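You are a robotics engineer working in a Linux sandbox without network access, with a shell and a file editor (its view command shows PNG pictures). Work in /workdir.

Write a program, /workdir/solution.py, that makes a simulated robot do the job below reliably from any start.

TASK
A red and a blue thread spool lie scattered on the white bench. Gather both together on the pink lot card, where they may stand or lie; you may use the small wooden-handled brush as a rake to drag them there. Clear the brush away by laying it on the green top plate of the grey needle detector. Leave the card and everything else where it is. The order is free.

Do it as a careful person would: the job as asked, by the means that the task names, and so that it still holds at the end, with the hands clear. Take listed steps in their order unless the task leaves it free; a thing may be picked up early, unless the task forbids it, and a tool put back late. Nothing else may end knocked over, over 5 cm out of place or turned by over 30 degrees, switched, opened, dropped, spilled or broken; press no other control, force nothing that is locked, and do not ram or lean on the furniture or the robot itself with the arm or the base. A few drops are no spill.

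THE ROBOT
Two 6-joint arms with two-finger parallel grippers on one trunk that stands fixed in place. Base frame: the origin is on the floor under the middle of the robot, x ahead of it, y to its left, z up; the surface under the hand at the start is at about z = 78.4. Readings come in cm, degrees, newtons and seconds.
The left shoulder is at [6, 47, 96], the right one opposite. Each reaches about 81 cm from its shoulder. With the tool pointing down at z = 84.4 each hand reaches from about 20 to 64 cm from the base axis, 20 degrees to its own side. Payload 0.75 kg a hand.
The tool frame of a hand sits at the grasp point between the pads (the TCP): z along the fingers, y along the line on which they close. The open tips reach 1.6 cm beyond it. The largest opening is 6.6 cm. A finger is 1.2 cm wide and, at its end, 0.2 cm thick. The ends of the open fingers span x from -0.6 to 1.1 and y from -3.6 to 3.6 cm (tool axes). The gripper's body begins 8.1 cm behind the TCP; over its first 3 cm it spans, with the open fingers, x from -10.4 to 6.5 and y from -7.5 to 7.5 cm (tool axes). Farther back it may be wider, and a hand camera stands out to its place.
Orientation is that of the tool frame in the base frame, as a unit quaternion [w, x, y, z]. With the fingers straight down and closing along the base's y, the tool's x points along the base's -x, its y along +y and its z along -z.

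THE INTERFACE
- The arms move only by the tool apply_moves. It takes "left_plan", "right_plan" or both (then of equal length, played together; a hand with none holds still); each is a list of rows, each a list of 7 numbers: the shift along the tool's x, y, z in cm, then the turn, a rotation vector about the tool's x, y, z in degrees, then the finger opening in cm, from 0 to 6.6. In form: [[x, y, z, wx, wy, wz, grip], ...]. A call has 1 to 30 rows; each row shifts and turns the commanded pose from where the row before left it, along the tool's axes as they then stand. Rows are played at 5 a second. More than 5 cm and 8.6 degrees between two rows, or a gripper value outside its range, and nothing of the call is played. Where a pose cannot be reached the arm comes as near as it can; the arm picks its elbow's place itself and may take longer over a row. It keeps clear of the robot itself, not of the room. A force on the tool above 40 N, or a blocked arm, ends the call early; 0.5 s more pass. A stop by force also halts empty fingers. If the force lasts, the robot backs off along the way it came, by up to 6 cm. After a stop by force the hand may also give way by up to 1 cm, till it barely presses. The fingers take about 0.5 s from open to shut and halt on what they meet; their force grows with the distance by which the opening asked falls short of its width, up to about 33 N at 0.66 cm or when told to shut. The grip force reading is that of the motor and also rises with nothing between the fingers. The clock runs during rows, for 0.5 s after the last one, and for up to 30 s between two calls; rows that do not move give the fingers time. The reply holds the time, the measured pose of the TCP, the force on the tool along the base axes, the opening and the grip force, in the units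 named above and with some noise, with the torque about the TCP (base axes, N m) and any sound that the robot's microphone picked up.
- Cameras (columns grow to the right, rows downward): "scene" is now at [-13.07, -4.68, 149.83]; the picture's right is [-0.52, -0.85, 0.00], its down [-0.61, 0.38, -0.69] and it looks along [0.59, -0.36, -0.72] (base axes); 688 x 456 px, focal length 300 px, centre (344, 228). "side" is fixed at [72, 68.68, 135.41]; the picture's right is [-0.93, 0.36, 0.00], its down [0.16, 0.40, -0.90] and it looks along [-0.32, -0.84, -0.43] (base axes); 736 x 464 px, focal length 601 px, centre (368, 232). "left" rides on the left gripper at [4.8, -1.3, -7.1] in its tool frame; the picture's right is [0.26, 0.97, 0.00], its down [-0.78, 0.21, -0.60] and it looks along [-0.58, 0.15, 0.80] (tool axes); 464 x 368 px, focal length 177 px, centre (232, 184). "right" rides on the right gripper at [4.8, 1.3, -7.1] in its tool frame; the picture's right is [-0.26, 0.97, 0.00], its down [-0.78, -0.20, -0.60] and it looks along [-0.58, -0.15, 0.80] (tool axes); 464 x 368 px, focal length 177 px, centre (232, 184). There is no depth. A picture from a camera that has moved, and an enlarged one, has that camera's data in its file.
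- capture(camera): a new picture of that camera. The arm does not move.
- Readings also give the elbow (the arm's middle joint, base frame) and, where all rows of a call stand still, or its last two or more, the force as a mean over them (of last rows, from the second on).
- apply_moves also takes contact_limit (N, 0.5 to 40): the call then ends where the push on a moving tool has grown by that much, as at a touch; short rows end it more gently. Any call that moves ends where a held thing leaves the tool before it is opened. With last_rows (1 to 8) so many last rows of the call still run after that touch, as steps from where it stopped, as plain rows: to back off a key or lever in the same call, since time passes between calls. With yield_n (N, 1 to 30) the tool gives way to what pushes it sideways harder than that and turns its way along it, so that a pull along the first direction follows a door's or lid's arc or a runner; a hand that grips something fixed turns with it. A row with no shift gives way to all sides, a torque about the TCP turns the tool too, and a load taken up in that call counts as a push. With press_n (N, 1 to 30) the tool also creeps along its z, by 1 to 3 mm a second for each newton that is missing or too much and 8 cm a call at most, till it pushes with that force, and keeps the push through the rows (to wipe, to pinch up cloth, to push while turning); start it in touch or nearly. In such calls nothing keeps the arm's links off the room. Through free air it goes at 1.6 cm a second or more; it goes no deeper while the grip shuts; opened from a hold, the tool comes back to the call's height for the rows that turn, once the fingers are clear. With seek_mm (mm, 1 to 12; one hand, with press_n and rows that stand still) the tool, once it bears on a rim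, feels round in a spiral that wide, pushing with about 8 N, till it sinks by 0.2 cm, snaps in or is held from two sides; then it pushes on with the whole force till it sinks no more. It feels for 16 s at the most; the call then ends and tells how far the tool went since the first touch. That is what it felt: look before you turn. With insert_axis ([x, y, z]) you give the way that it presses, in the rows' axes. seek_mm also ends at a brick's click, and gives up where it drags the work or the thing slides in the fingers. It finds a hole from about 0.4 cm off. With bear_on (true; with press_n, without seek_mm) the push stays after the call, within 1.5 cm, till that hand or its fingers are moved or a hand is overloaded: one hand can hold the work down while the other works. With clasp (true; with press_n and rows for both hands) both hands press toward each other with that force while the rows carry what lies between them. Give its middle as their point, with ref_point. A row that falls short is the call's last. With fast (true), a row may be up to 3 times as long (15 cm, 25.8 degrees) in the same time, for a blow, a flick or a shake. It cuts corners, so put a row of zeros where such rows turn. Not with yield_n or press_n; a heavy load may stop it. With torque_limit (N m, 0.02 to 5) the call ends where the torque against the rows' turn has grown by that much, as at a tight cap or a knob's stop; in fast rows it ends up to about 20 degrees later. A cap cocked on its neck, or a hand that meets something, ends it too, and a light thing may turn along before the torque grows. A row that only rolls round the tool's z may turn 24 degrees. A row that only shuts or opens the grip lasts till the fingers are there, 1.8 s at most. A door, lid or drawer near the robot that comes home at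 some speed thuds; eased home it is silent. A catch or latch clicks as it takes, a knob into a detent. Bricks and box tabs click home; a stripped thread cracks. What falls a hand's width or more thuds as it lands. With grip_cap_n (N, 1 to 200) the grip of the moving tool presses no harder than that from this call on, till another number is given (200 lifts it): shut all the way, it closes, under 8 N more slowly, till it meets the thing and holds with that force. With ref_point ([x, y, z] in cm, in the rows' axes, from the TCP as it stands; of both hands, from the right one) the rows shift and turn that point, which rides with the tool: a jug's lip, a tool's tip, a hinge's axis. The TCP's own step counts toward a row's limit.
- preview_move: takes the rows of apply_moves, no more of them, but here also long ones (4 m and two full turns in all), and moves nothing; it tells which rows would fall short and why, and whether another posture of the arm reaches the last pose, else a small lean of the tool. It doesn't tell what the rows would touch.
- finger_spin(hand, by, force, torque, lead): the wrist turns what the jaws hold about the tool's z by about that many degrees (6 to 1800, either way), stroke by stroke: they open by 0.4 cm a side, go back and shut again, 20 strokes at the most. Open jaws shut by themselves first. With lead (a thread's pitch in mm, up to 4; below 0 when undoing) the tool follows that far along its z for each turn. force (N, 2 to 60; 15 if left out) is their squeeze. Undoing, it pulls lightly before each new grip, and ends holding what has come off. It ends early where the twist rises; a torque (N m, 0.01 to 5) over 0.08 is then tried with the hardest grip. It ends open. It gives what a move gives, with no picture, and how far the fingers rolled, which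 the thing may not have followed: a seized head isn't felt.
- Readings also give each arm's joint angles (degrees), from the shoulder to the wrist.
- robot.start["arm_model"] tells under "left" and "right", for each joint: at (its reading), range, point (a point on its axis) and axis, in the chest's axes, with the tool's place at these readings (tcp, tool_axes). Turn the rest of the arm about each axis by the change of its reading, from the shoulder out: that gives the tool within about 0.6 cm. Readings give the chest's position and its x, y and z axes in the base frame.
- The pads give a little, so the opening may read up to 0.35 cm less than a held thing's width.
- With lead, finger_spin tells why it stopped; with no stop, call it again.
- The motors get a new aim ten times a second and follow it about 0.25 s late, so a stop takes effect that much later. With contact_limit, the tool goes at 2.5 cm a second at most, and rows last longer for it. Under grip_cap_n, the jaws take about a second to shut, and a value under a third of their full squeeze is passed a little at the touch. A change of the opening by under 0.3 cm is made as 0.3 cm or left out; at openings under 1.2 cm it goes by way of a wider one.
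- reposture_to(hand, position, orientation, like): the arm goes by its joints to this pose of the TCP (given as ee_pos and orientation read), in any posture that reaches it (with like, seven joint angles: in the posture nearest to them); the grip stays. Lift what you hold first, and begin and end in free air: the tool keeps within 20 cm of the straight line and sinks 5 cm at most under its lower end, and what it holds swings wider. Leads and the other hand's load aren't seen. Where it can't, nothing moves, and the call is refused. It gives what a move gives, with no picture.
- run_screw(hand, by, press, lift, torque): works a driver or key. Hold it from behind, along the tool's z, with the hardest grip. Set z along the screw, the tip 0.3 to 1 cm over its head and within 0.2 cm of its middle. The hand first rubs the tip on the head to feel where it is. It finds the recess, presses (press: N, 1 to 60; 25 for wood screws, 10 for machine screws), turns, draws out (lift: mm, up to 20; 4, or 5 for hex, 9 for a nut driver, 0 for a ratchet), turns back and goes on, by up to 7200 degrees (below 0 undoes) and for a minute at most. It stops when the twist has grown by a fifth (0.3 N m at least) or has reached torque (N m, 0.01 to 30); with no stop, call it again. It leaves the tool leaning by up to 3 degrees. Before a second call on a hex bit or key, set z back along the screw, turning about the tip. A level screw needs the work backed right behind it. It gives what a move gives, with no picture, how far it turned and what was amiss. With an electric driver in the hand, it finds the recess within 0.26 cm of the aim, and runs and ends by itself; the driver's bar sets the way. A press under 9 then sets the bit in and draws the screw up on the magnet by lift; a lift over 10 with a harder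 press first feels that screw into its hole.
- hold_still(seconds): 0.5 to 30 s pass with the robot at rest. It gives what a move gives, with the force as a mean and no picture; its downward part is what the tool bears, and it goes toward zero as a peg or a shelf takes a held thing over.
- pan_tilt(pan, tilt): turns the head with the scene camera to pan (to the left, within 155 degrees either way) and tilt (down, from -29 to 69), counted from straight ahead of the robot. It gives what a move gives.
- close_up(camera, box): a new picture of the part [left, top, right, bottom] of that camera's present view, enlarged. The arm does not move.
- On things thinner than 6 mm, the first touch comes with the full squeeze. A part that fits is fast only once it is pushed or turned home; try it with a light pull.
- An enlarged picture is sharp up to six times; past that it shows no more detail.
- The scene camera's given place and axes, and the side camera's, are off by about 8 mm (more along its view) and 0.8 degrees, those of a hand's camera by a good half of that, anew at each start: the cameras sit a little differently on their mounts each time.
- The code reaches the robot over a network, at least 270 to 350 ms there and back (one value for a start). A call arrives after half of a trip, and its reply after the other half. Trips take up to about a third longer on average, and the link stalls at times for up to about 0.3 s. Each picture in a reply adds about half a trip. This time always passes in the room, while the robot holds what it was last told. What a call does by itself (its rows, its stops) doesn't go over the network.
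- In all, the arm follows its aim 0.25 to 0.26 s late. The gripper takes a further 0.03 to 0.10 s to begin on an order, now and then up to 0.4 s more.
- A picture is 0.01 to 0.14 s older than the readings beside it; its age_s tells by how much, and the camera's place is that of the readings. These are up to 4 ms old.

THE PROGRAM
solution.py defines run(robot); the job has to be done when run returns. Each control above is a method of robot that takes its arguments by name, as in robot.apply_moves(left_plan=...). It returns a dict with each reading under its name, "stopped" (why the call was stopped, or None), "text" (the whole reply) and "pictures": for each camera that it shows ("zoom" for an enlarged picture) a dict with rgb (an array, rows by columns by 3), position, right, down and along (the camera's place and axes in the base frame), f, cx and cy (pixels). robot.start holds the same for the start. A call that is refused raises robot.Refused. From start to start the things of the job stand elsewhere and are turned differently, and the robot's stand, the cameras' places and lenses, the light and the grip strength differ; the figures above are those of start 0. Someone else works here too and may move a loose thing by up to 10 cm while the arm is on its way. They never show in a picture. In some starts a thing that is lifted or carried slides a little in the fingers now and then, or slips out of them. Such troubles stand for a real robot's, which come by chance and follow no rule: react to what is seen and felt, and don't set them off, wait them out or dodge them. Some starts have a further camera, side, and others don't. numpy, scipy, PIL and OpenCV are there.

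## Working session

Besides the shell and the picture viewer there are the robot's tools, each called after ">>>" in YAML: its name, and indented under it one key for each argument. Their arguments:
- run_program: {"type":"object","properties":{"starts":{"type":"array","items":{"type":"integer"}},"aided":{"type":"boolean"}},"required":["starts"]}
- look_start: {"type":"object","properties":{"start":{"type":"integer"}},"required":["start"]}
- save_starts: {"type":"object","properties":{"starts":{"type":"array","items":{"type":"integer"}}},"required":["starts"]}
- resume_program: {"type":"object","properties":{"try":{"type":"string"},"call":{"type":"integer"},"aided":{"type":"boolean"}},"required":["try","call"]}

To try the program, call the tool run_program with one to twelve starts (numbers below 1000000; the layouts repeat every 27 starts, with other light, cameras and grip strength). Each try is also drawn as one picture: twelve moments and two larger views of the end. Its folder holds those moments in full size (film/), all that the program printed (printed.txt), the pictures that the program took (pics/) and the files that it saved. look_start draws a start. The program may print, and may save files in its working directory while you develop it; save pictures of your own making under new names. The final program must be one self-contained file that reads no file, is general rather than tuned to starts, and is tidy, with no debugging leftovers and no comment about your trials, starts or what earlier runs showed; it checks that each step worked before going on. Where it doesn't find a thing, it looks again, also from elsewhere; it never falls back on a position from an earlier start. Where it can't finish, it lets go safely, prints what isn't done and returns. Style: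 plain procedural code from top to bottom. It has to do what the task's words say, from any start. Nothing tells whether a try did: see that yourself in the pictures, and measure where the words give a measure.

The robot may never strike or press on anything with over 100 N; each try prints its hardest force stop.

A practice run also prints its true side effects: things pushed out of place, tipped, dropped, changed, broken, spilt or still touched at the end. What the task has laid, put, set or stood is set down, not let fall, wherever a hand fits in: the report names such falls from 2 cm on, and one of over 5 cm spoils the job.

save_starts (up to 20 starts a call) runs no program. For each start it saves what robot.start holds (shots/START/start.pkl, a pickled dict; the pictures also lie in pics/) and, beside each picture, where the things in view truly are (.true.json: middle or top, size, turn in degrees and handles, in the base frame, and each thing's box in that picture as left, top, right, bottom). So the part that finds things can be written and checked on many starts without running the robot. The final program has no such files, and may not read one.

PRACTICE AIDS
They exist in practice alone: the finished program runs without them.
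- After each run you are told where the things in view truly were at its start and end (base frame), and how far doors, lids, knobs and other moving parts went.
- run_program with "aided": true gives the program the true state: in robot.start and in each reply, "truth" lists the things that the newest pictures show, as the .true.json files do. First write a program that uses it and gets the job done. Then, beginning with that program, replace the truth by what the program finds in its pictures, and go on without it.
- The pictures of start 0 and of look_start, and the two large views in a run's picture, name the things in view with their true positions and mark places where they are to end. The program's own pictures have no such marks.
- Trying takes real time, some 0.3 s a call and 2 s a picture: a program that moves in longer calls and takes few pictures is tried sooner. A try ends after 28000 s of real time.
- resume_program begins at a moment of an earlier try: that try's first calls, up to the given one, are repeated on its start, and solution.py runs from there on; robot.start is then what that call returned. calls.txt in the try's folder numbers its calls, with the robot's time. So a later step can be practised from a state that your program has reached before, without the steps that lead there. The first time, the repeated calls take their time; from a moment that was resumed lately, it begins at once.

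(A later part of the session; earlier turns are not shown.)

```bash
cd /workdir && wc -l solution.py && sed -n 1,420p solution.py
```

```text
1134 solution.py
"""Gather two thread spools on the lot card and lay the brush on the needle detector.

The program goes in rounds. In each, it parks the arms, surveys the bench with the head
camera, and moves one thing that is not yet in its place. The hand camera, calibrated on
the fingertips, guides each grasp and each setting down. It ends when a survey shows
everything in place. Lengths are in cm, angles in degrees.
"""
from itertools import product

import cv2
import numpy as np
from scipy import ndimage
from scipy.optimize import least_squares
from scipy.spatial.transform import Rotation

UP = np.array([0.0, 0.0, 1.0])
MAX_ROUNDS = 24

# The robot.
HANDS = ("left", "right")
SIDE = {"left": 1, "right": -1}
SHOULDER = {"left": np.array([6.0, 47.0, 96.0]), "right": np.array([6.0, -47.0, 96.0])}
UPPER_ARM, FOREARM, WRIST_TO_TCP, ELBOW_CRANK = 30.59, 30.0, 19.97, 11.3
DECK_FRONT, DECK_TOP = 19.0, 83.5
OPEN = 6.6
SAG_PER_CM = 0.06
CARRY_HEIGHT = 1.8
PARKS = ((30.0, 43.0, 118.0), (20.0, 24.0, 116.0))

# The things. Each way of resting has a turn of the thing's own axes and a height of its middle.
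ROUGH_BENCH_Z = 78.0
JOBS = ("brush", "red spool", "blue spool")
KIND = {"brush": "brush", "red spool": "spool", "blue spool": "spool", "card": "card", "plate": "plate"}
COLOUR = {"brush": "wood", "red spool": "red", "blue spool": "blue", "card": "pink", "plate": "green"}
GOAL = {"brush": "plate", "red spool": "card", "blue spool": "card"}
HALF = {"spool": np.array([1.4, 1.4, 2.15]), "brush": np.array([8.0, 1.6, 1.4]),
        "card": np.array([6.35, 3.8, 0.0]), "plate": np.array([20.0, 10.0, 0.0])}
RESTS = {"spool": {"upright": ((0, 0, 0), 2.15), "lying": ((0, 90, 0), 1.4)},
         "brush": {"upright": ((0, 0, 0), 1.4), "on its back": ((180, 0, 0), 1.4),
                   "on its left": ((-87, 0, 0), 1.55), "on its right": ((87, 0, 0), 1.55)},
         "card": {"upright": ((0, 0, 0), 0.0)},
         "plate": {"upright": ((0, 0, 0), 0.0)}}
BRUSH_WOOD = np.array([0.0, 0.0, 0.8])
BLOB_AREA = {"spool": (0.4, 14.0), "brush": (5.0, 75.0), "card": (5.0, 130.0), "plate": (40.0, 900.0)}
SURE = {"spool": 0.8, "brush": 0.93, "card": 0.7, "plate": 0.8}
DETECTOR_HALF, DETECTOR_HEIGHT, POWER_KEY = np.array([21.0, 12.7]), 8.1, np.array([16.0, -12.7, 0.0])
# The card's lines of print, each as left, right, bottom and top from the card's middle.
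CARD_PRINT = ((-5.45, 1.1, 2.2, 3.1), (-5.7, 5.7, 1.5, 1.65), (-5.45, -0.6, -0.05, 0.95),
              (-5.45, -0.6, -1.45, -0.5), (-5.45, -0.6, -2.85, -1.95))

# The map of the bench, in cells of 1 cm, and the headings that plans choose from.
MAP_CORNER, MAP_SHAPE = np.array([0.0, -105.0]), (106, 216, 32)
HEADINGS = np.arange(-180.0, 180.0, 10.0)
STOPOVER_COST = 3.0


def dbg(*a):  #DBG
    with open("log.txt", "a") as f:  #DBG
        f.write(" ".join(str(x) for x in a).replace("np.float64", "").replace("array", "") + "\n")  #DBG
np.set_printoptions(suppress=True, linewidth=200)  #DBG
if __name__ == "solution": dbg = print  #DBG
else: print = dbg  #DBG
def keep(picture, *rest):  #DBG
    import pickle  #DBG
    with open("looks.pkl", "ab") as f:  #DBG
        pickle.dump(({k: v for k, v in picture.items() if k not in ("rgb", "masks", "value")}, int(picture["rgb"].sum()), *rest), f)  #DBG
def tru(world, name, near):  #DBG
    c = [t for t in world["reading"].get("truth", []) if t["name"] == {"brush": "suede brush"}.get(name, "thread spool") and "centre" in t]  #DBG
    return min(c, key=lambda t: np.linalg.norm(t["centre"] - near)) if c else None  #DBG
# ---------------------------------------------------------------- geometry

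def turned(rotation_vector):
    return Rotation.from_rotvec(np.asarray(rotation_vector, float), degrees=True).as_matrix()


def direction(heading):
    angle = np.radians(heading)
    return np.stack([np.cos(angle), np.sin(angle), 0 * angle], -1)


def heading_of(vector):
    return np.degrees(np.arctan2(vector[..., 1], vector[..., 0]))


def wrapped(angle):
    return (angle + 180.0) % 360.0 - 180.0


def lattice(*axes):
    return np.stack(np.meshgrid(*axes, indexing="ij"), -1).reshape(-1, len(axes)).astype(float)


def tool_axes(yaw, lean):
    """The tool points down, swung up by lean toward the heading yaw; the fingers close level."""
    ahead, across = direction(yaw), direction(yaw + 90.0)
    sin, cos = np.sin(np.radians(lean)), np.cos(np.radians(lean))
    return np.stack([-cos * ahead - sin * UP, across, sin * ahead - cos * UP], -1)


def thing_axes(thing):
    return turned(thing["heading"] * UP) @ turned(RESTS[thing["kind"]][thing["rest"]][0])


def rest_height(thing):
    return RESTS[thing["kind"]][thing["rest"]][1]


def is_round(thing):
    return thing["kind"] == "spool" and thing["rest"] == "upright"


def body_points(thing):
    """Points on a spool or the brush, from its middle, as it rests at heading 0."""
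    if thing["kind"] == "spool":
        points = np.vstack([1.4 * direction(np.arange(0, 360, 45)) + z * UP for z in (-2.15, 0, 2.15)])
    else:
        points = np.vstack([lattice((0.6, 4, 7.8), (-1.5, 1.5), (-1.4, 1.4)),
                            lattice((-8, -4), (-1, 1), (0.2, 1.4))])
    return points @ turned(RESTS[thing["kind"]][thing["rest"]][0]).T


def placed_points(thing):
    return thing["at"] + body_points(thing) @ turned(thing["heading"] * UP).T


def inset(points, sheet, half=None):
    """How far points lie inside the outline of the card or plate, seen from above."""
    half = HALF[sheet["kind"]][:2] if half is None else half
    local = (points - sheet["at"]) @ turned(sheet["heading"] * UP)
    return (half - np.abs(local[..., :2])).min(-1)


def box_distance(a, b):
    return np.hypot(np.maximum(a, 0), np.maximum(b, 0)) + np.minimum(np.maximum(a, b), 0)


def part_distances(kind, points):
    """Signed distances, in the thing's own axes, to its wood and to its thread or bristles."""
    x, y, z = np.moveaxis(points, -1, 0)
    if kind == "spool":
        radius = np.hypot(x, y)
        return (box_distance(radius - 1.4, np.abs(np.abs(z) - 1.95) - 0.18),
                box_distance(radius - 1.24, np.abs(z) - 1.8))
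    half_width = np.interp(x, [-8, -1.3, 0.6], [1.0, 0.85, 1.6])
    corner = np.where(x > 0, 1.3, 0.4)
    outline = box_distance(np.abs(x) - 8 + corner, np.abs(y) - half_width + corner) - corner
    tufts = box_distance(np.abs(x - 4.2) - 3.2, np.abs(y) - 1.3)
    return (box_distance(outline + 0.35, np.abs(z - 0.8) - 0.25) - 0.35,
            box_distance(tufts, np.abs(z + 0.6) - 0.8))


def joint_angles(hand, position, axes):
    """Joint readings for TCP poses (elbow up), and the wrist's place from the shoulder."""
    wrist = position - WRIST_TO_TCP * axes[..., 2] - SHOULDER[hand]
    span = np.clip(np.linalg.norm(wrist, axis=-1), 1.0, UPPER_ARM + FOREARM - 0.01)
    waist = heading_of(wrist)
    slope = np.arctan2(np.hypot(wrist[..., 0], wrist[..., 1]), wrist[..., 2])
    upper = np.degrees(slope - np.arccos((UPPER_ARM**2 + span**2 - FOREARM**2) / (2 * UPPER_ARM * span)))
    fore = np.degrees(slope + np.arccos((FOREARM**2 + span**2 - UPPER_ARM**2) / (2 * FOREARM * span)))
    rest = np.swapaxes(tool_axes(waist, 180.0 - np.asarray(fore)[..., None]), -1, -2) @ axes
    roll = np.degrees(np.arctan2(rest[..., 1, 2], rest[..., 0, 2]))
    bend = np.degrees(np.arccos(np.clip(rest[..., 2, 2], -1, 1)))
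    spin = np.degrees(np.arctan2(rest[..., 2, 1], -rest[..., 2, 0]))
    mirror = -SIDE[hand]
    angles = [mirror * waist, upper - ELBOW_CRANK, 0 * waist, fore - upper + ELBOW_CRANK,
              mirror * roll, bend, mirror * spin]
    return np.stack(angles, -1), wrist


# ---------------------------------------------------------------- pictures

def project(picture, points):
    offset = points - picture["position"]
    depth = np.maximum(offset @ picture["along"], 0.1)
    return np.stack([picture["cx"] - 0.5 + picture["f"] * (offset @ picture["right"]) / depth,
                     picture["cy"] - 0.5 + picture["f"] * (offset @ picture["down"]) / depth], -1)


def rays(picture, pixels):
    u, v = np.moveaxis(np.asarray(pixels, float) + 0.5, -1, 0)
    ray = (picture["f"] * picture["along"] + np.multiply.outer(u - picture["cx"], picture["right"])
           + np.multiply.outer(v - picture["cy"], picture["down"]))
    return ray / np.linalg.norm(ray, axis=-1, keepdims=True)


def on_level(picture, pixels, z):
    ray = rays(picture, pixels)
    return picture["position"] + ray * (z - picture["position"][2]) / np.minimum(ray[..., 2:], -0.01)


def sample(image, pixels, outside=0):
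    return ndimage.map_coordinates(image.astype(np.float32), [pixels[..., 1], pixels[..., 0]],
                                   order=1, cval=outside)


def morph(mask, operation, size):
    kernel = cv2.getStructuringElement(cv2.MORPH_ELLIPSE, (size, size))
    return cv2.morphologyEx(mask.astype(np.uint8), operation, kernel) > 0


def pixels_of(mask, most=10**9):
    pixels = np.argwhere(mask)[:, ::-1]
    return pixels[np.linspace(0, len(pixels) - 1, min(len(pixels), most)).astype(int)]


def hull_mask(shape, pixels):
    hull = cv2.convexHull(np.round(pixels).astype(np.int32))
    return cv2.fillConvexPoly(np.zeros(shape, np.uint8), hull, 1) > 0


def box_mask(picture, thing, slack):
    """The part of the picture that a box round the thing covers."""
    box = lattice(*[(-h - slack, h + slack) for h in HALF[thing["kind"]]])
    return hull_mask(picture["value"].shape, project(picture, thing["at"] + box @ thing_axes(thing).T))


def with_masks(picture):
    """The picture with a mask for each colour, judged against the bench's white."""
    rgb = cv2.GaussianBlur(picture["rgb"].astype(np.float32), (0, 0), 0.8)
    least = rgb.min(2)
    low, high = np.percentile(least, [88, 98])
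    white = np.median(rgb[(least >= low) & (least <= high)], 0) + 0.01
    hue, saturation, value = np.moveaxis(cv2.cvtColor(rgb / white, cv2.COLOR_RGB2HSV), -1, 0)

    def band(first, last, palest, deepest, darkest):
        return (((hue - first) % 360 <= (last - first) % 360) & (saturation > palest)
                & (saturation < deepest) & (value > darkest))

    deep_brass = band(37, 56, 0.58, 1.1, 0.1) | band(32, 56, 0.68, 1.1, 0.2)
    brass = band(32, 56, 0.2, 1.1, 0.1) & morph(deep_brass, cv2.MORPH_DILATE, 5)
    brass |= band(37, 56, 0.2, 1.1, 0.1) & morph(deep_brass, cv2.MORPH_DILATE, 11)
    masks = {"red": band(340, 12, 0.38, 1.1, 0.15), "blue": band(213, 240, 0.3, 1.1, 0.15),
             "wood": band(12, 46, 0.23, 0.8, 0.25) & ~band(12, 30, 0.6, 1.1, 0.75), "brass": brass,
             "pink": band(315, 8, 0.065, 0.3, 0.55), "yellow": band(48, 70, 0.35, 1.1, 0.45),
             "green": band(145, 188, 0.15, 0.6, 0.22), "floor": band(190, 213, 0.35, 1.1, 0.2),
             "pale": (saturation < 0.21) & (value > 0.45), "dark": value < 0.35,
             "bristles": morph((value < 0.5) | brass, cv2.MORPH_CLOSE, 7)}
    masks["sheen"] = morph(band(0, 36, 0.07, 0.8, 0.55), cv2.MORPH_OPEN, 5) & morph(masks["wood"], cv2.MORPH_DILATE, 35)
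    strokes = cv2.morphologyEx(value, cv2.MORPH_BLACKHAT, np.ones((9, 9))) > 0.08
    masks["print"] = morph(strokes & morph(masks["pale"], cv2.MORPH_ERODE, 7), cv2.MORPH_CLOSE, 5)
    return dict(picture, masks=masks, value=value)


def hand_pose(world, hand):
    w, x, y, z = world["reading"][hand + "_orientation"]
    return np.array(world["reading"][hand + "_ee_pos"]), Rotation.from_quat([x, y, z, w]).as_matrix()


def take_picture(robot, world, camera, at=None, radius=None):
    """A camera's whole view, or a close-up that holds a ball of this radius round a point."""
    position, axes = hand_pose(world, camera) if camera in HANDS else (np.zeros(3), np.eye(3))
    if at is None:
        picture = robot.capture(camera=camera)["pictures"][camera]
        mount = {key: axes.T @ picture[key] for key in ("right", "down", "along")}
        world["mount"][camera] = dict(picture, position=axes.T @ (picture["position"] - position), **mount)
    else:
        mount = world["mount"][camera]
        size = np.array(mount["rgb"].shape[1::-1])
        ball = np.vstack([np.eye(3), -np.eye(3), lattice(*[(-0.58, 0.58)] * 3)])
        pixels = project(mount, (at + radius * ball - position) @ axes).clip(0, size)
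        half = size / 2 * np.clip((np.ptp(pixels, axis=0) / size).max(), 1 / 6, 0.98)
        middle = np.clip((pixels.min(0) + pixels.max(0)) / 2, half, size - half)
        box = [int(v) for v in (*(middle - half), *(middle + half))]
        picture = robot.close_up(camera=camera, box=box)["pictures"]["zoom"]
    mount_error = world["mount_error"].get(camera, np.zeros(3))
    return with_masks(dict(picture, position=picture["position"] + axes @ mount_error))


def find_mount_error(picture, position, axes, gap):
    """The shift of a hand camera (tool axes) that lays the fingertips' edges on their image."""
    grey = cv2.GaussianBlur(np.minimum(picture["value"], 0.8), (0, 0), 1.0)
    points, normals = [], []
    for side in (1, -1):
        inner = gap / 2 + 0.03
        edges = np.array([[(1.04, inner + 0.74, -0.4), (0.52, inner + 0.15, 1.6)],
                          [(0.52, inner, 1.6), (-0.52, inner, 1.6)],
                          [(-0.52, inner, 1.6), (-0.78, inner, -0.4)]]) * (1, side, 1)
        for ends in position + edges @ axes.T:
            du, dv = np.diff(project(picture, ends), axis=0)[0]
            points += list(np.linspace(ends[0], ends[1], 10)[1:-1])
            normals += [side * np.array([-dv, du]) / np.hypot(du, dv)] * 8
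    points, normals = np.array(points), 1.5 * np.array(normals)
    error = np.zeros(3)
    for reach, count in ((1.8, 25), (0.2, 11)):
        trials = error + lattice(*[np.linspace(-reach, reach, count)] * 3)
        pixels = project(picture, points - (trials @ axes.T)[:, None])
        contrast = sample(grey, pixels + normals) - sample(grey, pixels - normals)
        best = contrast.sum(1).argmax()
        error = trials[best]
    return error if contrast[best].reshape(6, 8).mean(1).min() > 0.08 else None


# ---------------------------------------------------------------- finding things

def support_z(world, point):
    plate = world["things"].get("plate")
    on_detector = plate is not None and inset(point, plate, DETECTOR_HALF) > 0
    return world["bench_z"] + DETECTOR_HEIGHT * on_detector


def blobs(world, picture, name, colour, z=None):
    """Patches of this colour and the thing's size: where each would be, and its mask; likeliest first."""
    kind = KIND[name]
    mask = picture["masks"][colour]
    if kind in ("card", "plate"):
        mask = morph(morph(mask, cv2.MORPH_OPEN, 3), cv2.MORPH_CLOSE, 9)
    count, labels, stats, centres = cv2.connectedComponentsWithStats(mask.astype(np.uint8))
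    ground, found = picture["masks"]["pale"] | picture["masks"]["green"], []
    for label in 1 + np.flatnonzero(stats[1:, 4] >= 6):
        if z is None:
            height = RESTS[kind]["upright"][1]
            at = on_level(picture, centres[label], world["bench_z"] + DETECTOR_HEIGHT + height)
            if kind != "plate":
                at = on_level(picture, centres[label], support_z(world, at) + height)
        else:
            at = on_level(picture, centres[label], z)
        offset = at - picture["position"]
        area = stats[label, 4] * abs(offset @ picture["along"])**3 / np.linalg.norm(offset) / picture["f"]**2
        reach = min(np.linalg.norm(at - SHOULDER[hand]) for hand in HANDS)
        if BLOB_AREA[kind][0] < area < BLOB_AREA[kind][1] and at[0] > 10 and reach < 78 + HALF[kind][0]:
            blob = labels == label
            rim = morph(blob, cv2.MORPH_DILATE, 9) & ~blob
            found.append((area * ground[rim].mean() * picture["value"][blob].mean()**3, at, blob))
    return [(at, blob) for _, at, blob in sorted(found, key=lambda entry: -entry[0])]


def silhouette(picture, name, at, blob):
    """The whole thing round a patch of its colour, and its edge against the background."""
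    masks, kind = picture["masks"], KIND[name]
    scale = picture["f"] / abs((at - picture["position"]) @ picture["along"])
    if kind in ("card", "plate"):
        region = hull_mask(blob.shape, pixels_of(blob))
        edge_zone = morph(blob, cv2.MORPH_DILATE, 5)
        behind = morph(masks["pale"] & ~masks[COLOUR[name]] & ~region, cv2.MORPH_OPEN, 3)
    else:
        region = masks["wood"] & ~masks["brass"] if kind == "brush" else masks["wood"] | masks[COLOUR[name]]
        region = morph(region, cv2.MORPH_CLOSE, 2 * int(0.15 * scale) + 3)
        region = morph(region, cv2.MORPH_OPEN, 2 * int(min(0.2 * scale, 7)) + 1)
        if kind == "spool":
            region &= hull_mask(blob.shape, project(picture, at + lattice(*[(-2.4, 2.4)] * 3)))
        labels = ndimage.label(region)[0]
        region = np.isin(labels, np.unique(labels[blob & region]))
        edge_zone = True
        behind = morph((masks["pale"] | masks["green"] | masks["floor"]) & ~region, cv2.MORPH_OPEN, 3)
    edge = morph(region, cv2.MORPH_GRADIENT, 3) & edge_zone & morph(behind, cv2.MORPH_DILATE, 5)
    return region, pixels_of(edge, 160)


def ray_misses(kind, eye, ray):
    """By how much rays from the eye (in the thing's own axes) pass outside the thing's outline."""
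    if kind in ("card", "plate"):
        steep = np.maximum(-ray[:, 2], 0.02)
        hits = eye + ray * (eye[2] / steep)[:, None]
        return (np.abs(hits[:, :2]) - HALF[kind][:2]).max(1) * steep
    depth, reach = -ray @ eye, np.linalg.norm(HALF[kind])
    for count in (21, 9):
        depths = depth[:, None] + np.linspace(-reach, reach, count)
        wood, other = part_distances(kind, eye + ray[:, None] * depths[..., None])
        distance = np.minimum(wood, other) if kind == "spool" else wood
        depth, reach = depths[np.arange(len(ray)), distance.argmin(1)], 1.6 * reach / count
    return distance.min(1)


def likeness(picture, name, region, at, axes):
    """The share of the thing's face, at this pose, that shows the colour it should."""
    masks, kind = picture["masks"], KIND[name]
    size = np.array(region.shape[::-1])
    corners = project(picture, at + lattice(*[(-h, h) for h in HALF[kind]]) @ axes.T).clip(0, size - 1)
    pixels = lattice(*np.linspace(corners.min(0), corners.max(0), 45).T).astype(int)
    eye, ray, index = (picture["position"] - at) @ axes, rays(picture, pixels) @ axes, tuple(pixels.T[::-1])
    if kind in ("card", "plate"):
        right = region[index]
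        counted = (ray_misses(kind, eye, ray) < -0.03) & (right | masks["pale"][index])
    else:
        depths = (-ray @ eye)[:, None] + np.linalg.norm(HALF[kind]) * np.linspace(-1, 1, 80)
        wood, other = part_distances(kind, eye + ray[:, None] * depths[..., None])
        first = np.arange(len(ray)), (np.minimum(wood, other) < 0.03).argmax(1)
        other_colour = masks["bristles" if kind == "brush" else COLOUR[name]]
        right = np.where(wood[first] < other[first], masks["wood"][index], other_colour[index])
        counted = np.minimum(wood, other).min(1) < -0.03
        if kind == "spool":
            counted &= right | ~masks["dark"][index]
    return np.sum(right & counted) / max(counted.sum(), 30)


def fit_pose(picture, name, region, edge, guess):
    """Move the thing's model from a guess until its outline lies on the edge; give it a score.

    Where the brush's wood borders on something dark, the model need only cover it."""
    kind, start_axes = KIND[name], thing_axes(guess)
    border = pixels_of(morph(region, cv2.MORPH_GRADIENT, 3), 70 if kind == "brush" else 0)
    ray, least = rays(picture, np.vstack([edge, border])), np.repeat([-np.inf, 0.0], [len(edge), len(border)])
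    noise = 0.04 + 0.8 * np.linalg.norm(guess["at"] - picture["position"]) / picture["f"]
    leeway = np.array([3.0, 3.0, 1.0, 2.0 if guess["rest"] == "upright" else 12.0, 2.0, 20.0]) / 3

    def pose(change):
        return guess["at"] + change[:3], turned(turned(guess["heading"] * UP) @ change[3:]) @ start_axes

    def misses(change):
        at, axes = pose(change)
        return np.maximum(ray_misses(kind, (picture["position"] - at) @ axes, ray @ axes), least) / noise

    def residuals(change, softness):
        miss = misses(change) / softness
        return np.concatenate([np.sign(miss) * np.sqrt(np.log1p(miss**2)), change / leeway])

    change = np.full(6, 0.01)
    for softness in (8.0, 1.0):
        change = least_squares(residuals, change, args=(softness,), x_scale=leeway, ftol=1e-4, max_nfev=30).x
    at, axes = pose(change)
    miss = np.abs(misses(change))[:len(edge)]
    own_edge = miss < (0.7 / noise if kind == "spool" else np.inf)
    score = np.sqrt(np.sum(miss < 2) / max(own_edge.sum(), 30)) * likeness(picture, name, region, at, axes)
    return dict(guess, at=at, heading=wrapped(guess["heading"] + change[5]), score=score)


def guesses(picture, name, at, region):
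    """The ways in which the thing may rest so as to fill this region; of the brush, it holds only the wood."""
    kind = KIND[name]
    spread = on_level(picture, pixels_of(region, 3000), at[2])
```

```bash
cd /workdir && sed -n 420,800p solution.py
```

```text
    spread = on_level(picture, pixels_of(region, 3000), at[2])
    middle, (length, width), heading = cv2.minAreaRect(spread[:, :2].astype(np.float32))
    pixel = project(picture, np.array([*middle, at[2]]))
    heading, excess = heading + 90 * (width > length), max(length, width) - 2 * HALF[kind][0]
    slides = (0, excess / 2, -excess / 2) if kind == "brush" and abs(excess) > 1.5 else (0,)
    for rest, (_, height) in RESTS[kind].items():
        turns = {"spool": (0,) if rest == "upright" else (0, 45, 90, 135), "brush": (0, 180)}.get(kind, (0, 90))
        for slide, turn in product(slides, turns):
            guess = {"kind": kind, "rest": rest, "heading": heading + turn}
            offset = thing_axes(guess) @ BRUSH_WOOD * (kind == "brush")
            place = on_level(picture, pixel, at[2] - RESTS[kind]["upright"][1] + height + offset[2])
            yield dict(guess, at=place - offset + slide * direction(heading))


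def score_of(thing):
    return thing["score"] if thing else 0.0


def recognise(picture, name, at, blob, expected=None):
    """The thing's pose if this patch of colour is the thing, else None. An expected pose is tried first."""
    region, edge = silhouette(picture, name, at, blob)
    if len(edge) < 30:
        return None
    nudges = [np.zeros(3), *lattice((-1.2, 1.2), (-1.2, 1.2), (-0.7, 0.7))] if expected else []
    starts = [(dict(expected, at=expected["at"] + nudge), 0.85) for nudge in nudges]
    needed, good = (0.6, 0.78) if expected else (0.82, 0.97) if name == "brush" else (0.55, 0.85)
    best = None
    for guess, enough in starts + [(guess, good) for guess in guesses(picture, name, at, region)]:
        if score_of(best) < enough:
            best = max(best, fit_pose(picture, name, region, edge, guess), key=score_of)
    return best if score_of(best) > needed else None


def match_print(picture, at):
    """The card's pose near a place from its lines of print alone, as glare can hide its pink; else None."""
    masks, ticks = picture["masks"], np.arange(-13, 13.01, 0.125)
    plane = lattice(ticks, ticks, [0]).reshape(len(ticks), -1, 3)
    pixels = project(picture, at + plane)
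    covered = morph(sample(masks["wood"] | masks["red"] | masks["blue"], pixels, 1) > 0.5, cv2.MORPH_CLOSE, 9)
    shown = 1.0 - morph(covered, cv2.MORPH_DILATE, 3)

    def stripes(image):
        return cv2.GaussianBlur(image, (0, 0), 2.2) - cv2.GaussianBlur(image, (0, 0), 7)

    ink = shown * stripes(shown * (0.9 - sample(picture["value"], pixels)).clip(0))
    best = {"at": at, "score": 0.0}
    for heading in np.arange(-180.0, 180.0, 3.0):
        x, y, _ = np.moveaxis(plane[40:-40, 40:-40] @ turned(heading * UP), -1, 0)
        face = 1.0 * ((np.abs(x) < HALF["card"][0]) & (np.abs(y) < HALF["card"][1]))
        model = face * stripes(sum(0.17 * ((x > left) & (x < right) & (y > bottom) & (y < top))
                                   for left, right, bottom, top in CARD_PRINT))
        wanted = np.maximum(cv2.filter2D(shown, -1, model**2), 0.5 * np.sum(model**2))
        score = 2 * cv2.filter2D(ink, -1, model) / (wanted + cv2.filter2D(ink**2, -1, face))
        score *= np.abs(plane).max(-1) < 5
        if score.max() > best["score"]:
            best = {"kind": "card", "rest": "upright", "at": at + plane.reshape(-1, 3)[score.argmax()],
                    "heading": heading, "score": score.max()}
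    return best if best["score"] > (0.5 if np.linalg.norm(best["at"] - at) < 1 else 0.68) else None


def find_near(world, picture, name, at, slack, expected):
    """The thing's pose from the likeliest patch of its colour near a place, or None."""
    if expected:
        picture["masks"]["wood"] &= box_mask(picture, expected, slack / 2)
    near = [patch for patch in blobs(world, picture, name, COLOUR[name], at[2])
            if np.linalg.norm(patch[0] - at) < np.linalg.norm(HALF[KIND[name]]) + slack]
    if name == "brush" and not expected:  # A boot that the picture cuts off can have the brush's size.
        near = [(place, blob) for place, blob in near if blob[1:-1, 1:-1].sum() == blob.sum()]
    if expected and expected["rest"] == "on its back":
        near.insert(0, (at, picture["masks"]["wood"]))  # The bristles cut its wood into several patches.
    return next(filter(None, (recognise(picture, name, *patch, expected) for patch in near[:3])), None)


def look_closely(robot, world, camera, name, at, slack, expected=None):
    """Find the thing in a close-up, within about slack of a place. If unsure, allow for glare on it."""
    picture = take_picture(robot, world, camera, at, np.linalg.norm(HALF[KIND[name]]) + slack)
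    thing = find_near(world, picture, name, at, slack, expected)
    if name == "card" and not expected and score_of(thing) < 0.9:
        thing = match_print(picture, at) or thing
    if name == "brush" and score_of(thing) < 0.85:
        picture["masks"]["wood"] |= picture["masks"]["sheen"]
        thing = max(thing, find_near(world, picture, name, at, slack, expected), key=score_of)
    keep(picture, camera, name, at, slack, expected, thing)  #DBG
    return thing


def search(robot, world, camera, names, spot=None):
    """Look for these things in a camera's view, or round a spot; note each that a close-up confirms."""
    picture, whole_view = take_picture(robot, world, camera, spot, 13.0), spot is None
    for name in names:
        places = [at for at, _ in blobs(world, picture, name, COLOUR[name])[:3]]
        if whole_view and name in world["last_seen"]:
            places.insert(0 if name == "brush" else len(places), world["last_seen"][name])
        if whole_view and name == "card":
            places += [at for at, _ in blobs(world, picture, name, "print")[:4]]
        best_score = 0.0
        for at in places:
            thing = look_closely(robot, world, camera, name, at, 3.0) if best_score < SURE[KIND[name]] else None
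            if thing and thing["score"] > best_score:
                best_score, base = thing["score"], at[2] - RESTS[thing["kind"]]["upright"][1]
                place = on_level(picture, project(picture, thing["at"]), base + rest_height(thing))
                world["things"][name] = dict(thing, at=place, seen_z=thing["at"][2])
                world["last_seen"][name] = np.array([*place[:2], at[2]])
    return picture


def missing(world):
    """What is still to be found. The card and the spools are looked for together, as their places are compared."""
    groups = (["brush"], ["card", "red spool", "blue spool"])
    return [name for group in groups if not all(name in world["things"] for name in group) for name in group]


def find_bench(robot, world):
    """Find the detector plate, take the bench's height from it and face the space before it."""
    for pan in (None, 0, 40, -40):
        if pan is not None:
            robot.pan_tilt(pan=pan, tilt=42)
        search(robot, world, "scene", ["plate"])
        if "plate" in world["things"]:
            plate = world["things"]["plate"]
            world["bench_z"] += 0.4 * np.clip(plate["seen_z"] - plate["at"][2], -3, 3)
            robot.pan_tilt(pan=float(np.degrees(np.arctan2(plate["at"][1] + 15, 65))), tilt=48)
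            return True
    return False


def survey(robot, world):
    """Find all things anew. For what is not seen, look closer, then from elsewhere."""
    world["things"] = {"plate": world["things"]["plate"]}
    overview = search(robot, world, "scene", ["plate"] + missing(world))
    map_bench(world, overview)
    spots = lattice((30, 50, 70), np.arange(-72, 90, 26), [world["bench_z"]])
    spots = spots[map_value(world["inland"], spots) > 0]
    spots = spots[np.argsort(np.linalg.norm(spots - world["things"]["plate"]["at"] + (35, 0, 0), axis=1))][:10]
    for spot in spots:
        if missing(world):
            search(robot, world, "scene", [name for name in missing(world) if name not in world["things"]], spot)
    if missing(world) and "side" in robot.start["pictures"]:
        search(robot, world, "side", missing(world))
    for hand in HANDS:
        if missing(world) and park(robot, world, hand, PARKS[1]):
            for camera in ("scene", hand):
                search(robot, world, camera, missing(world))
            park(robot, world, hand)
            search(robot, world, hand, missing(world))
    map_bench(world, overview)
    for name, thing in world["things"].items():  #DBG
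        dbg("  seen", name, thing["rest"], thing["at"].round(1), round(thing["heading"]), "score %.2f z %.1f" % (thing["score"], thing["seen_z"]))  #DBG


# ---------------------------------------------------------------- the map

def map_cells(z):
    cells = lattice(np.arange(MAP_SHAPE[0]) + MAP_CORNER[0], np.arange(MAP_SHAPE[1]) + MAP_CORNER[1], [z])
    return cells.reshape(*MAP_SHAPE[:2], 3)


def map_value(grid, points, z=0.0):
    index = np.moveaxis(points - (*MAP_CORNER, z), -1, 0)[:grid.ndim]
    return ndimage.map_coordinates(grid, index, order=1, mode="nearest")


def map_bench(world, picture):
    """Note the bench's extent and how high the other things on it may stand.

    A thing over a cell can be no higher than the point at which bare bench shows behind it.
    Only the boots are taken to be tall."""
    masks, shape, plate = picture["masks"], picture["value"].shape, world["things"]["plate"]
    cells = map_cells(world["bench_z"])
    bare = masks["pale"] | masks["pink"] | morph(morph(masks["yellow"], cv2.MORPH_OPEN, 3), cv2.MORPH_DILATE, 5)
    labels = ndimage.label(morph(sample(bare & (picture["value"] > 0.7), project(picture, cells)) > 0.5,
                                 cv2.MORPH_OPEN, 3))[0]
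    bench = hull_mask(labels.shape, pixels_of(labels == np.bincount(labels[labels > 0], minlength=1).argmax()))
    world["inland"] = ndimage.distance_transform_edt(bench)

    casing = lattice(*[(-h, h) for h in DETECTOR_HALF], (0, -DETECTOR_HEIGHT))
    known = hull_mask(shape, project(picture, plate["at"] + casing @ thing_axes(plate).T))
    for thing in world["things"].values():
        known |= box_mask(picture, thing, 0.3)
    clutter = morph(~(bare | masks["floor"] | morph(known, cv2.MORPH_DILATE, 3)), cv2.MORPH_OPEN, 3)
    clutter = ndimage.binary_fill_holes(morph(clutter, cv2.MORPH_CLOSE, 5)) & morph(clutter, cv2.MORPH_CLOSE, 11)
    columns = cells[:, :, None] + np.arange(18)[:, None] * UP
    heights = np.cumprod(sample(clutter, project(picture, columns)) > 0.5, 2).sum(2) * (world["inland"] > 1.5)
    leather = morph(sample(masks["wood"] & clutter, project(picture, cells)) > 0.5, cv2.MORPH_OPEN, 5)
    labels = ndimage.label(morph(heights > 0, cv2.MORPH_OPEN, 5))[0]
    boots = np.isin(labels, np.unique(labels[leather & (labels > 0)])) & morph(leather, cv2.MORPH_DILATE, 11)
    heights = np.where(morph(boots, cv2.MORPH_DILATE, 3), heights, np.minimum(heights, 6)).astype(float)
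    key = plate["at"] + np.sign(thing_axes(plate)[:, 1] @ plate["at"]) * thing_axes(plate) @ POWER_KEY
    near_key = np.linalg.norm((cells - key)[..., :2], axis=-1) < 1.8
    heights[(inset(cells, plate, DETECTOR_HALF) > 0) | near_key] = DETECTOR_HEIGHT - 0.2
    heights[cells[..., 0] < DECK_FRONT] = DECK_TOP - world["bench_z"]
    world["heights"] = heights


def map_clearance(world, moved):
    """Note the distance from each point over the bench to the nearest thing but the moved one."""
    heights = world["heights"].copy()
    for name in JOBS:
        if name != moved and name in world["things"]:
            points = placed_points(world["things"][name])
            footprint = hull_mask(heights.shape, (points[:, :2] - MAP_CORNER)[:, ::-1])
            heights[footprint] = np.maximum(heights[footprint], points[:, 2].max() - world["bench_z"])
    world["clearance"] = ndimage.distance_transform_edt(np.arange(MAP_SHAPE[2]) >= heights[..., None])


def clearance(world, positions, axes, points):
    """For each pose, the least distance from points that ride with it to anything on the bench."""
    moved = positions[..., None, :] + points @ np.swapaxes(axes, -1, -2)
    return map_value(world["clearance"], moved, world["bench_z"]).min(-1)


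def hand_points(hand, gap):
    """Points on the fingers, the gripper's body, its cameras and the wrist, in tool axes."""
    inner = gap / 2
    half = np.vstack([lattice((-0.5, 0.5), [inner + 0.2], [1.6]), lattice((-0.8, 1.1), [inner + 0.9], [-0.5]),
                      lattice((-1.1, 1.8), [inner + 1.9], [-3]), lattice((-1.4, 2.4), (inner, inner + 3), [-5.5]),
                      lattice((-2, 3.2), (0, 3.7, 7.5), (-8.1, -11)), lattice((-6, -10.4), [2.2], (-8.1, -12)),
                      lattice((-3, 3), [3], (-15, -19, -23)), [(-8, 2.2, -15)]])
    return np.vstack([half, half * (1, -1, 1), lattice([6.2], -SIDE[hand] * np.array([0.5, 2.3]), (-7, -8.3))])


# ---------------------------------------------------------------- planning

def holds(thing, tight):
    """Where a thing can be held: leans, the tool's yaw, the aim from its middle, its width there and a cost.

    The brush is best held by its head, where it balances; held by the handle, it may swing down."""
    leans = range(0, 51, 10)
    if thing["kind"] == "brush":
        wood = turned(RESTS["brush"][thing["rest"]][0]) @ BRUSH_WOOD
        head, handle = (2.8, 1.8) if abs(wood[1]) > 0.1 else (3.2, 2.8)
        level = 0.8 if thing["rest"] == "upright" else 0.6
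        if tight:
            spots = (((2.2, 0, level), head, 0.0), ((6.0, 0, level), head, 2.5), ((-2.4, *wood[1:]), handle, 4.0))
            return [((0, 20, 35), turn, *spot) for turn in (0, 180) for spot in spots]
        return [((0, 20, 35, 40, 45, 50), 180, (2.6, 0, level), head, 0.0),
                ((0, 10, 20, 30), 0, (2.2, 0, level), head, 0.3), ((35, 40, 45, 50), 0, (-2.8, *wood[1:]), handle, 8.0)]
    if thing["rest"] == "upright":
        return [(leans, 0, (0, 0, 0.6), 2.5, 0.0)]
    return [(leans, turn, (0, 0, 0), 2.1, 0.0) for turn in (0, 180)] + [
        (leans, turn, (0, 0, 0), 4.3, 1.0) for turn in (90, -90) if not tight]


def grips(thing, tight=False):
    """The ways to hold a thing, each with the tool's place and axes while the thing has heading 0.

    For tight places the fingers open less, and the hand may also roll to one side."""
    rolls = (0, -12, 12, -23, 23) if tight and not is_round(thing) else (0,)
    for leans, turn, aim, width, cost in holds(thing, tight):
        openings = (width + 1.7, width + 3.0) if tight else (OPEN,)
        for hand, lean, roll, opening in product(HANDS, leans, rolls, openings):
            axes = turned((roll, 0, 0)) @ tool_axes(turn, lean)
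            spare = rest_height(thing) + aim[2] - 0.5 - np.abs(axes[2, :2]) @ (0.5, opening / 2)
            short = np.clip(1.6 + spare / axes[2, 2], 0.0, 1.6)
            awkward = tight * (1 + (roll / 20)**2 + 1.5 * (width + 3.0 - opening))
            if short < 1.5:
                yield {"hand": hand, "style": (hand, lean, roll, turn, aim[0]), "width": width, "opening": opening,
                       "offset": aim - short * axes[:, 2], "axes": axes, "turn": turn,
                       "way_out": -turned((0, min(lean - 18, 0), 0))[:, 2], "release": min(width + 2.6, OPEN),
                       "cost": cost + abs(lean - 18) / 50 + 0.25 * max(lean - 45, 0) + awkward}


def grip_pose(grip, at, heading):
    """The TCP's pose while it holds a thing that has this middle and heading."""
    turn = turned(np.multiply.outer(heading, UP))
    return at + turn @ grip["offset"], turn @ grip["axes"]


def beyond(value, easy, limit):
    """A cost that rises from 0 at easy to 4 at the limit, and is infinite past it."""
    share = np.maximum((value - easy) / (limit - easy), 0)
    return np.where(share > 1, np.inf, 4 * share**2)


def posture_cost(world, hand, position, axes):
    angles, wrist = joint_angles(hand, position + world["shift"][hand], axes)
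    twist = np.maximum(np.abs(angles[..., 4]), np.abs(angles[..., 6]))
    return (beyond(np.linalg.norm(wrist, axis=-1), 57.0, 60.2) + beyond(np.hypot(wrist[..., 0], wrist[..., 1]), 22, 12)
            + beyond(twist, 145, 168) + twist / 300 + beyond(angles[..., 5], 98, 116)
            + beyond(angles[..., 5], 15, 4))


def pose_costs(world, grip, places, headings, gap):
    """The cost of holding a thing at rest at each of these places and headings."""
    position, axes = grip_pose(grip, places, headings)
    cost = posture_cost(world, grip["hand"], position, axes)
    ok = np.isfinite(cost)
    position, axes, points = position[ok], axes[ok], hand_points(grip["hand"], gap)
    worst, room = cost[ok], clearance(world, position, axes, points)
    for away in (position + 10 * axes @ grip["way_out"], position + CARRY_HEIGHT * UP + sag(grip["hand"], position)):
        worst = np.maximum(worst, posture_cost(world, grip["hand"], away, axes))
        room = np.minimum(room, clearance(world, away, axes, points))
    cost[ok] = worst + 2 * beyond(room, 3.0, 0.3)
    return cost


def margins(thing, sheet, places, headings):
    """How far the whole thing would lie inside the card or plate."""
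    points = places[:, None] + body_points(thing) @ np.swapaxes(turned(np.outer(headings, UP)), -1, -2)
    return inset(points, sheet).min(1)


def in_place(world, name):
    thing, sheet = world["things"].get(name), world["things"].get(GOAL[name])
    if not thing or not sheet:
        return False
    margin = margins(thing, sheet, thing["at"][None], [thing["heading"]])[0]
    return margin > (-1.0 if name == "brush" else 0.3)


def with_headings(places):
    return np.repeat(places, len(HEADINGS), 0), np.tile(HEADINGS, len(places))


def goal_poses(world, name):
    """Places and headings on the thing's goal, each with a cost."""
    thing, sheet = world["things"][name], world["things"][GOAL[name]]
    if name == "brush":
        local = lattice(np.arange(-14, 15, 2), np.arange(-4, 4.1, 0.5), [rest_height(thing)])
    else:
        local = lattice(np.arange(-4.2, 4.3, 0.6), (-1.2, -0.6, 0, 0.6, 1.2), [rest_height(thing)])
    places, headings = with_headings(sheet["at"] + local @ thing_axes(sheet).T)
    margin = margins(thing, sheet, places, headings)
    if name == "brush":
        cost = 2 * beyond(margin, 4.0, 0.0) + np.repeat((local[:, 0] / 14)**2, len(HEADINGS))
    else:
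        cost = beyond(margin, 2.4, 0.8) + np.repeat(0.5 * (np.abs(local[:, 0]) - 2.4)**2, len(HEADINGS))
    points = body_points(thing)
    room = clearance(world, places, turned(np.outer(headings, UP)), points[points[:, 2] > 0])
    cost = cost + beyond(room, 2.0, 0.4)
    return places[cost < 10], headings[cost < 10], cost[cost < 10]


def stopover_poses(world, name):
    """Free places on the bench where the thing can be set down to be taken with another grip."""
    thing = world["things"][name]
    places = lattice(np.arange(26, 56, 4), np.arange(-60, 61, 4), [world["bench_z"] + rest_height(thing)])
    size = HALF[thing["kind"]].max()
    free = ((map_value(world["inland"], places) > size + 4)
            & (map_value(world["clearance"], places, places[0, 2]) > size + 3))
    if "card" in world["things"]:
        free &= inset(places, world["things"]["card"]) < -size - 1
    places, headings = with_headings(places[free])
    return places, headings, np.linalg.norm(places - thing["at"], axis=1) / 40


def failures(world, name):
    """The styles of grip that have failed on the thing where it is now."""
    at = world["things"][name]["at"]
    return [style for place, style in world["failed"][name] if np.linalg.norm(place - at) < 2]


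def ways_to_take(world, name, tight=False):
    """Each grip, turned as suits it best against the thing's heading, with the cost of taking the thing by it."""
    thing = world["things"][name]
    skews = HEADINGS - thing["heading"] if is_round(thing) else np.array([0.0, -8.0, 8.0])
    places = np.tile(thing["at"], (len(skews), 1))
    for grip in grips(thing, tight):
        take = pose_costs(world, grip, places, thing["heading"] + skews, grip["opening"])
        take += (0 if is_round(thing) else np.abs(skews) / 8) + 1.5 * failures(world, name).count(grip["style"])
        yield {"grip": dict(grip, skew=skews[take.argmin()]), "take": take.min(), "put": 0.0}


def put_costs(world, grip, poses):
    """The cost of setting a thing down with this grip in each of these poses (places, headings, costs)."""
    places, headings, costs = poses
    return costs + pose_costs(world, grip, places, headings, grip["release"]) if len(costs) else np.array([np.inf])


def total_cost(plan):
    return plan["take"] + plan["grip"]["cost"] + plan["put"]


def plan_move(world, name):
    """The cheapest way to bring the thing to its goal, or to a stopover from which that is easy."""
    map_clearance(world, name)
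    goals = goal_poses(world, name)
    plans = [dict(way, onto=GOAL[name], poses=goals, put=put_costs(world, way["grip"], goals).min())
             for way in ways_to_take(world, name)]
    places, headings, costs = stopover_poses(world, name)
    least = min(total_cost(dict(plan, take=0)) for plan in plans)
```

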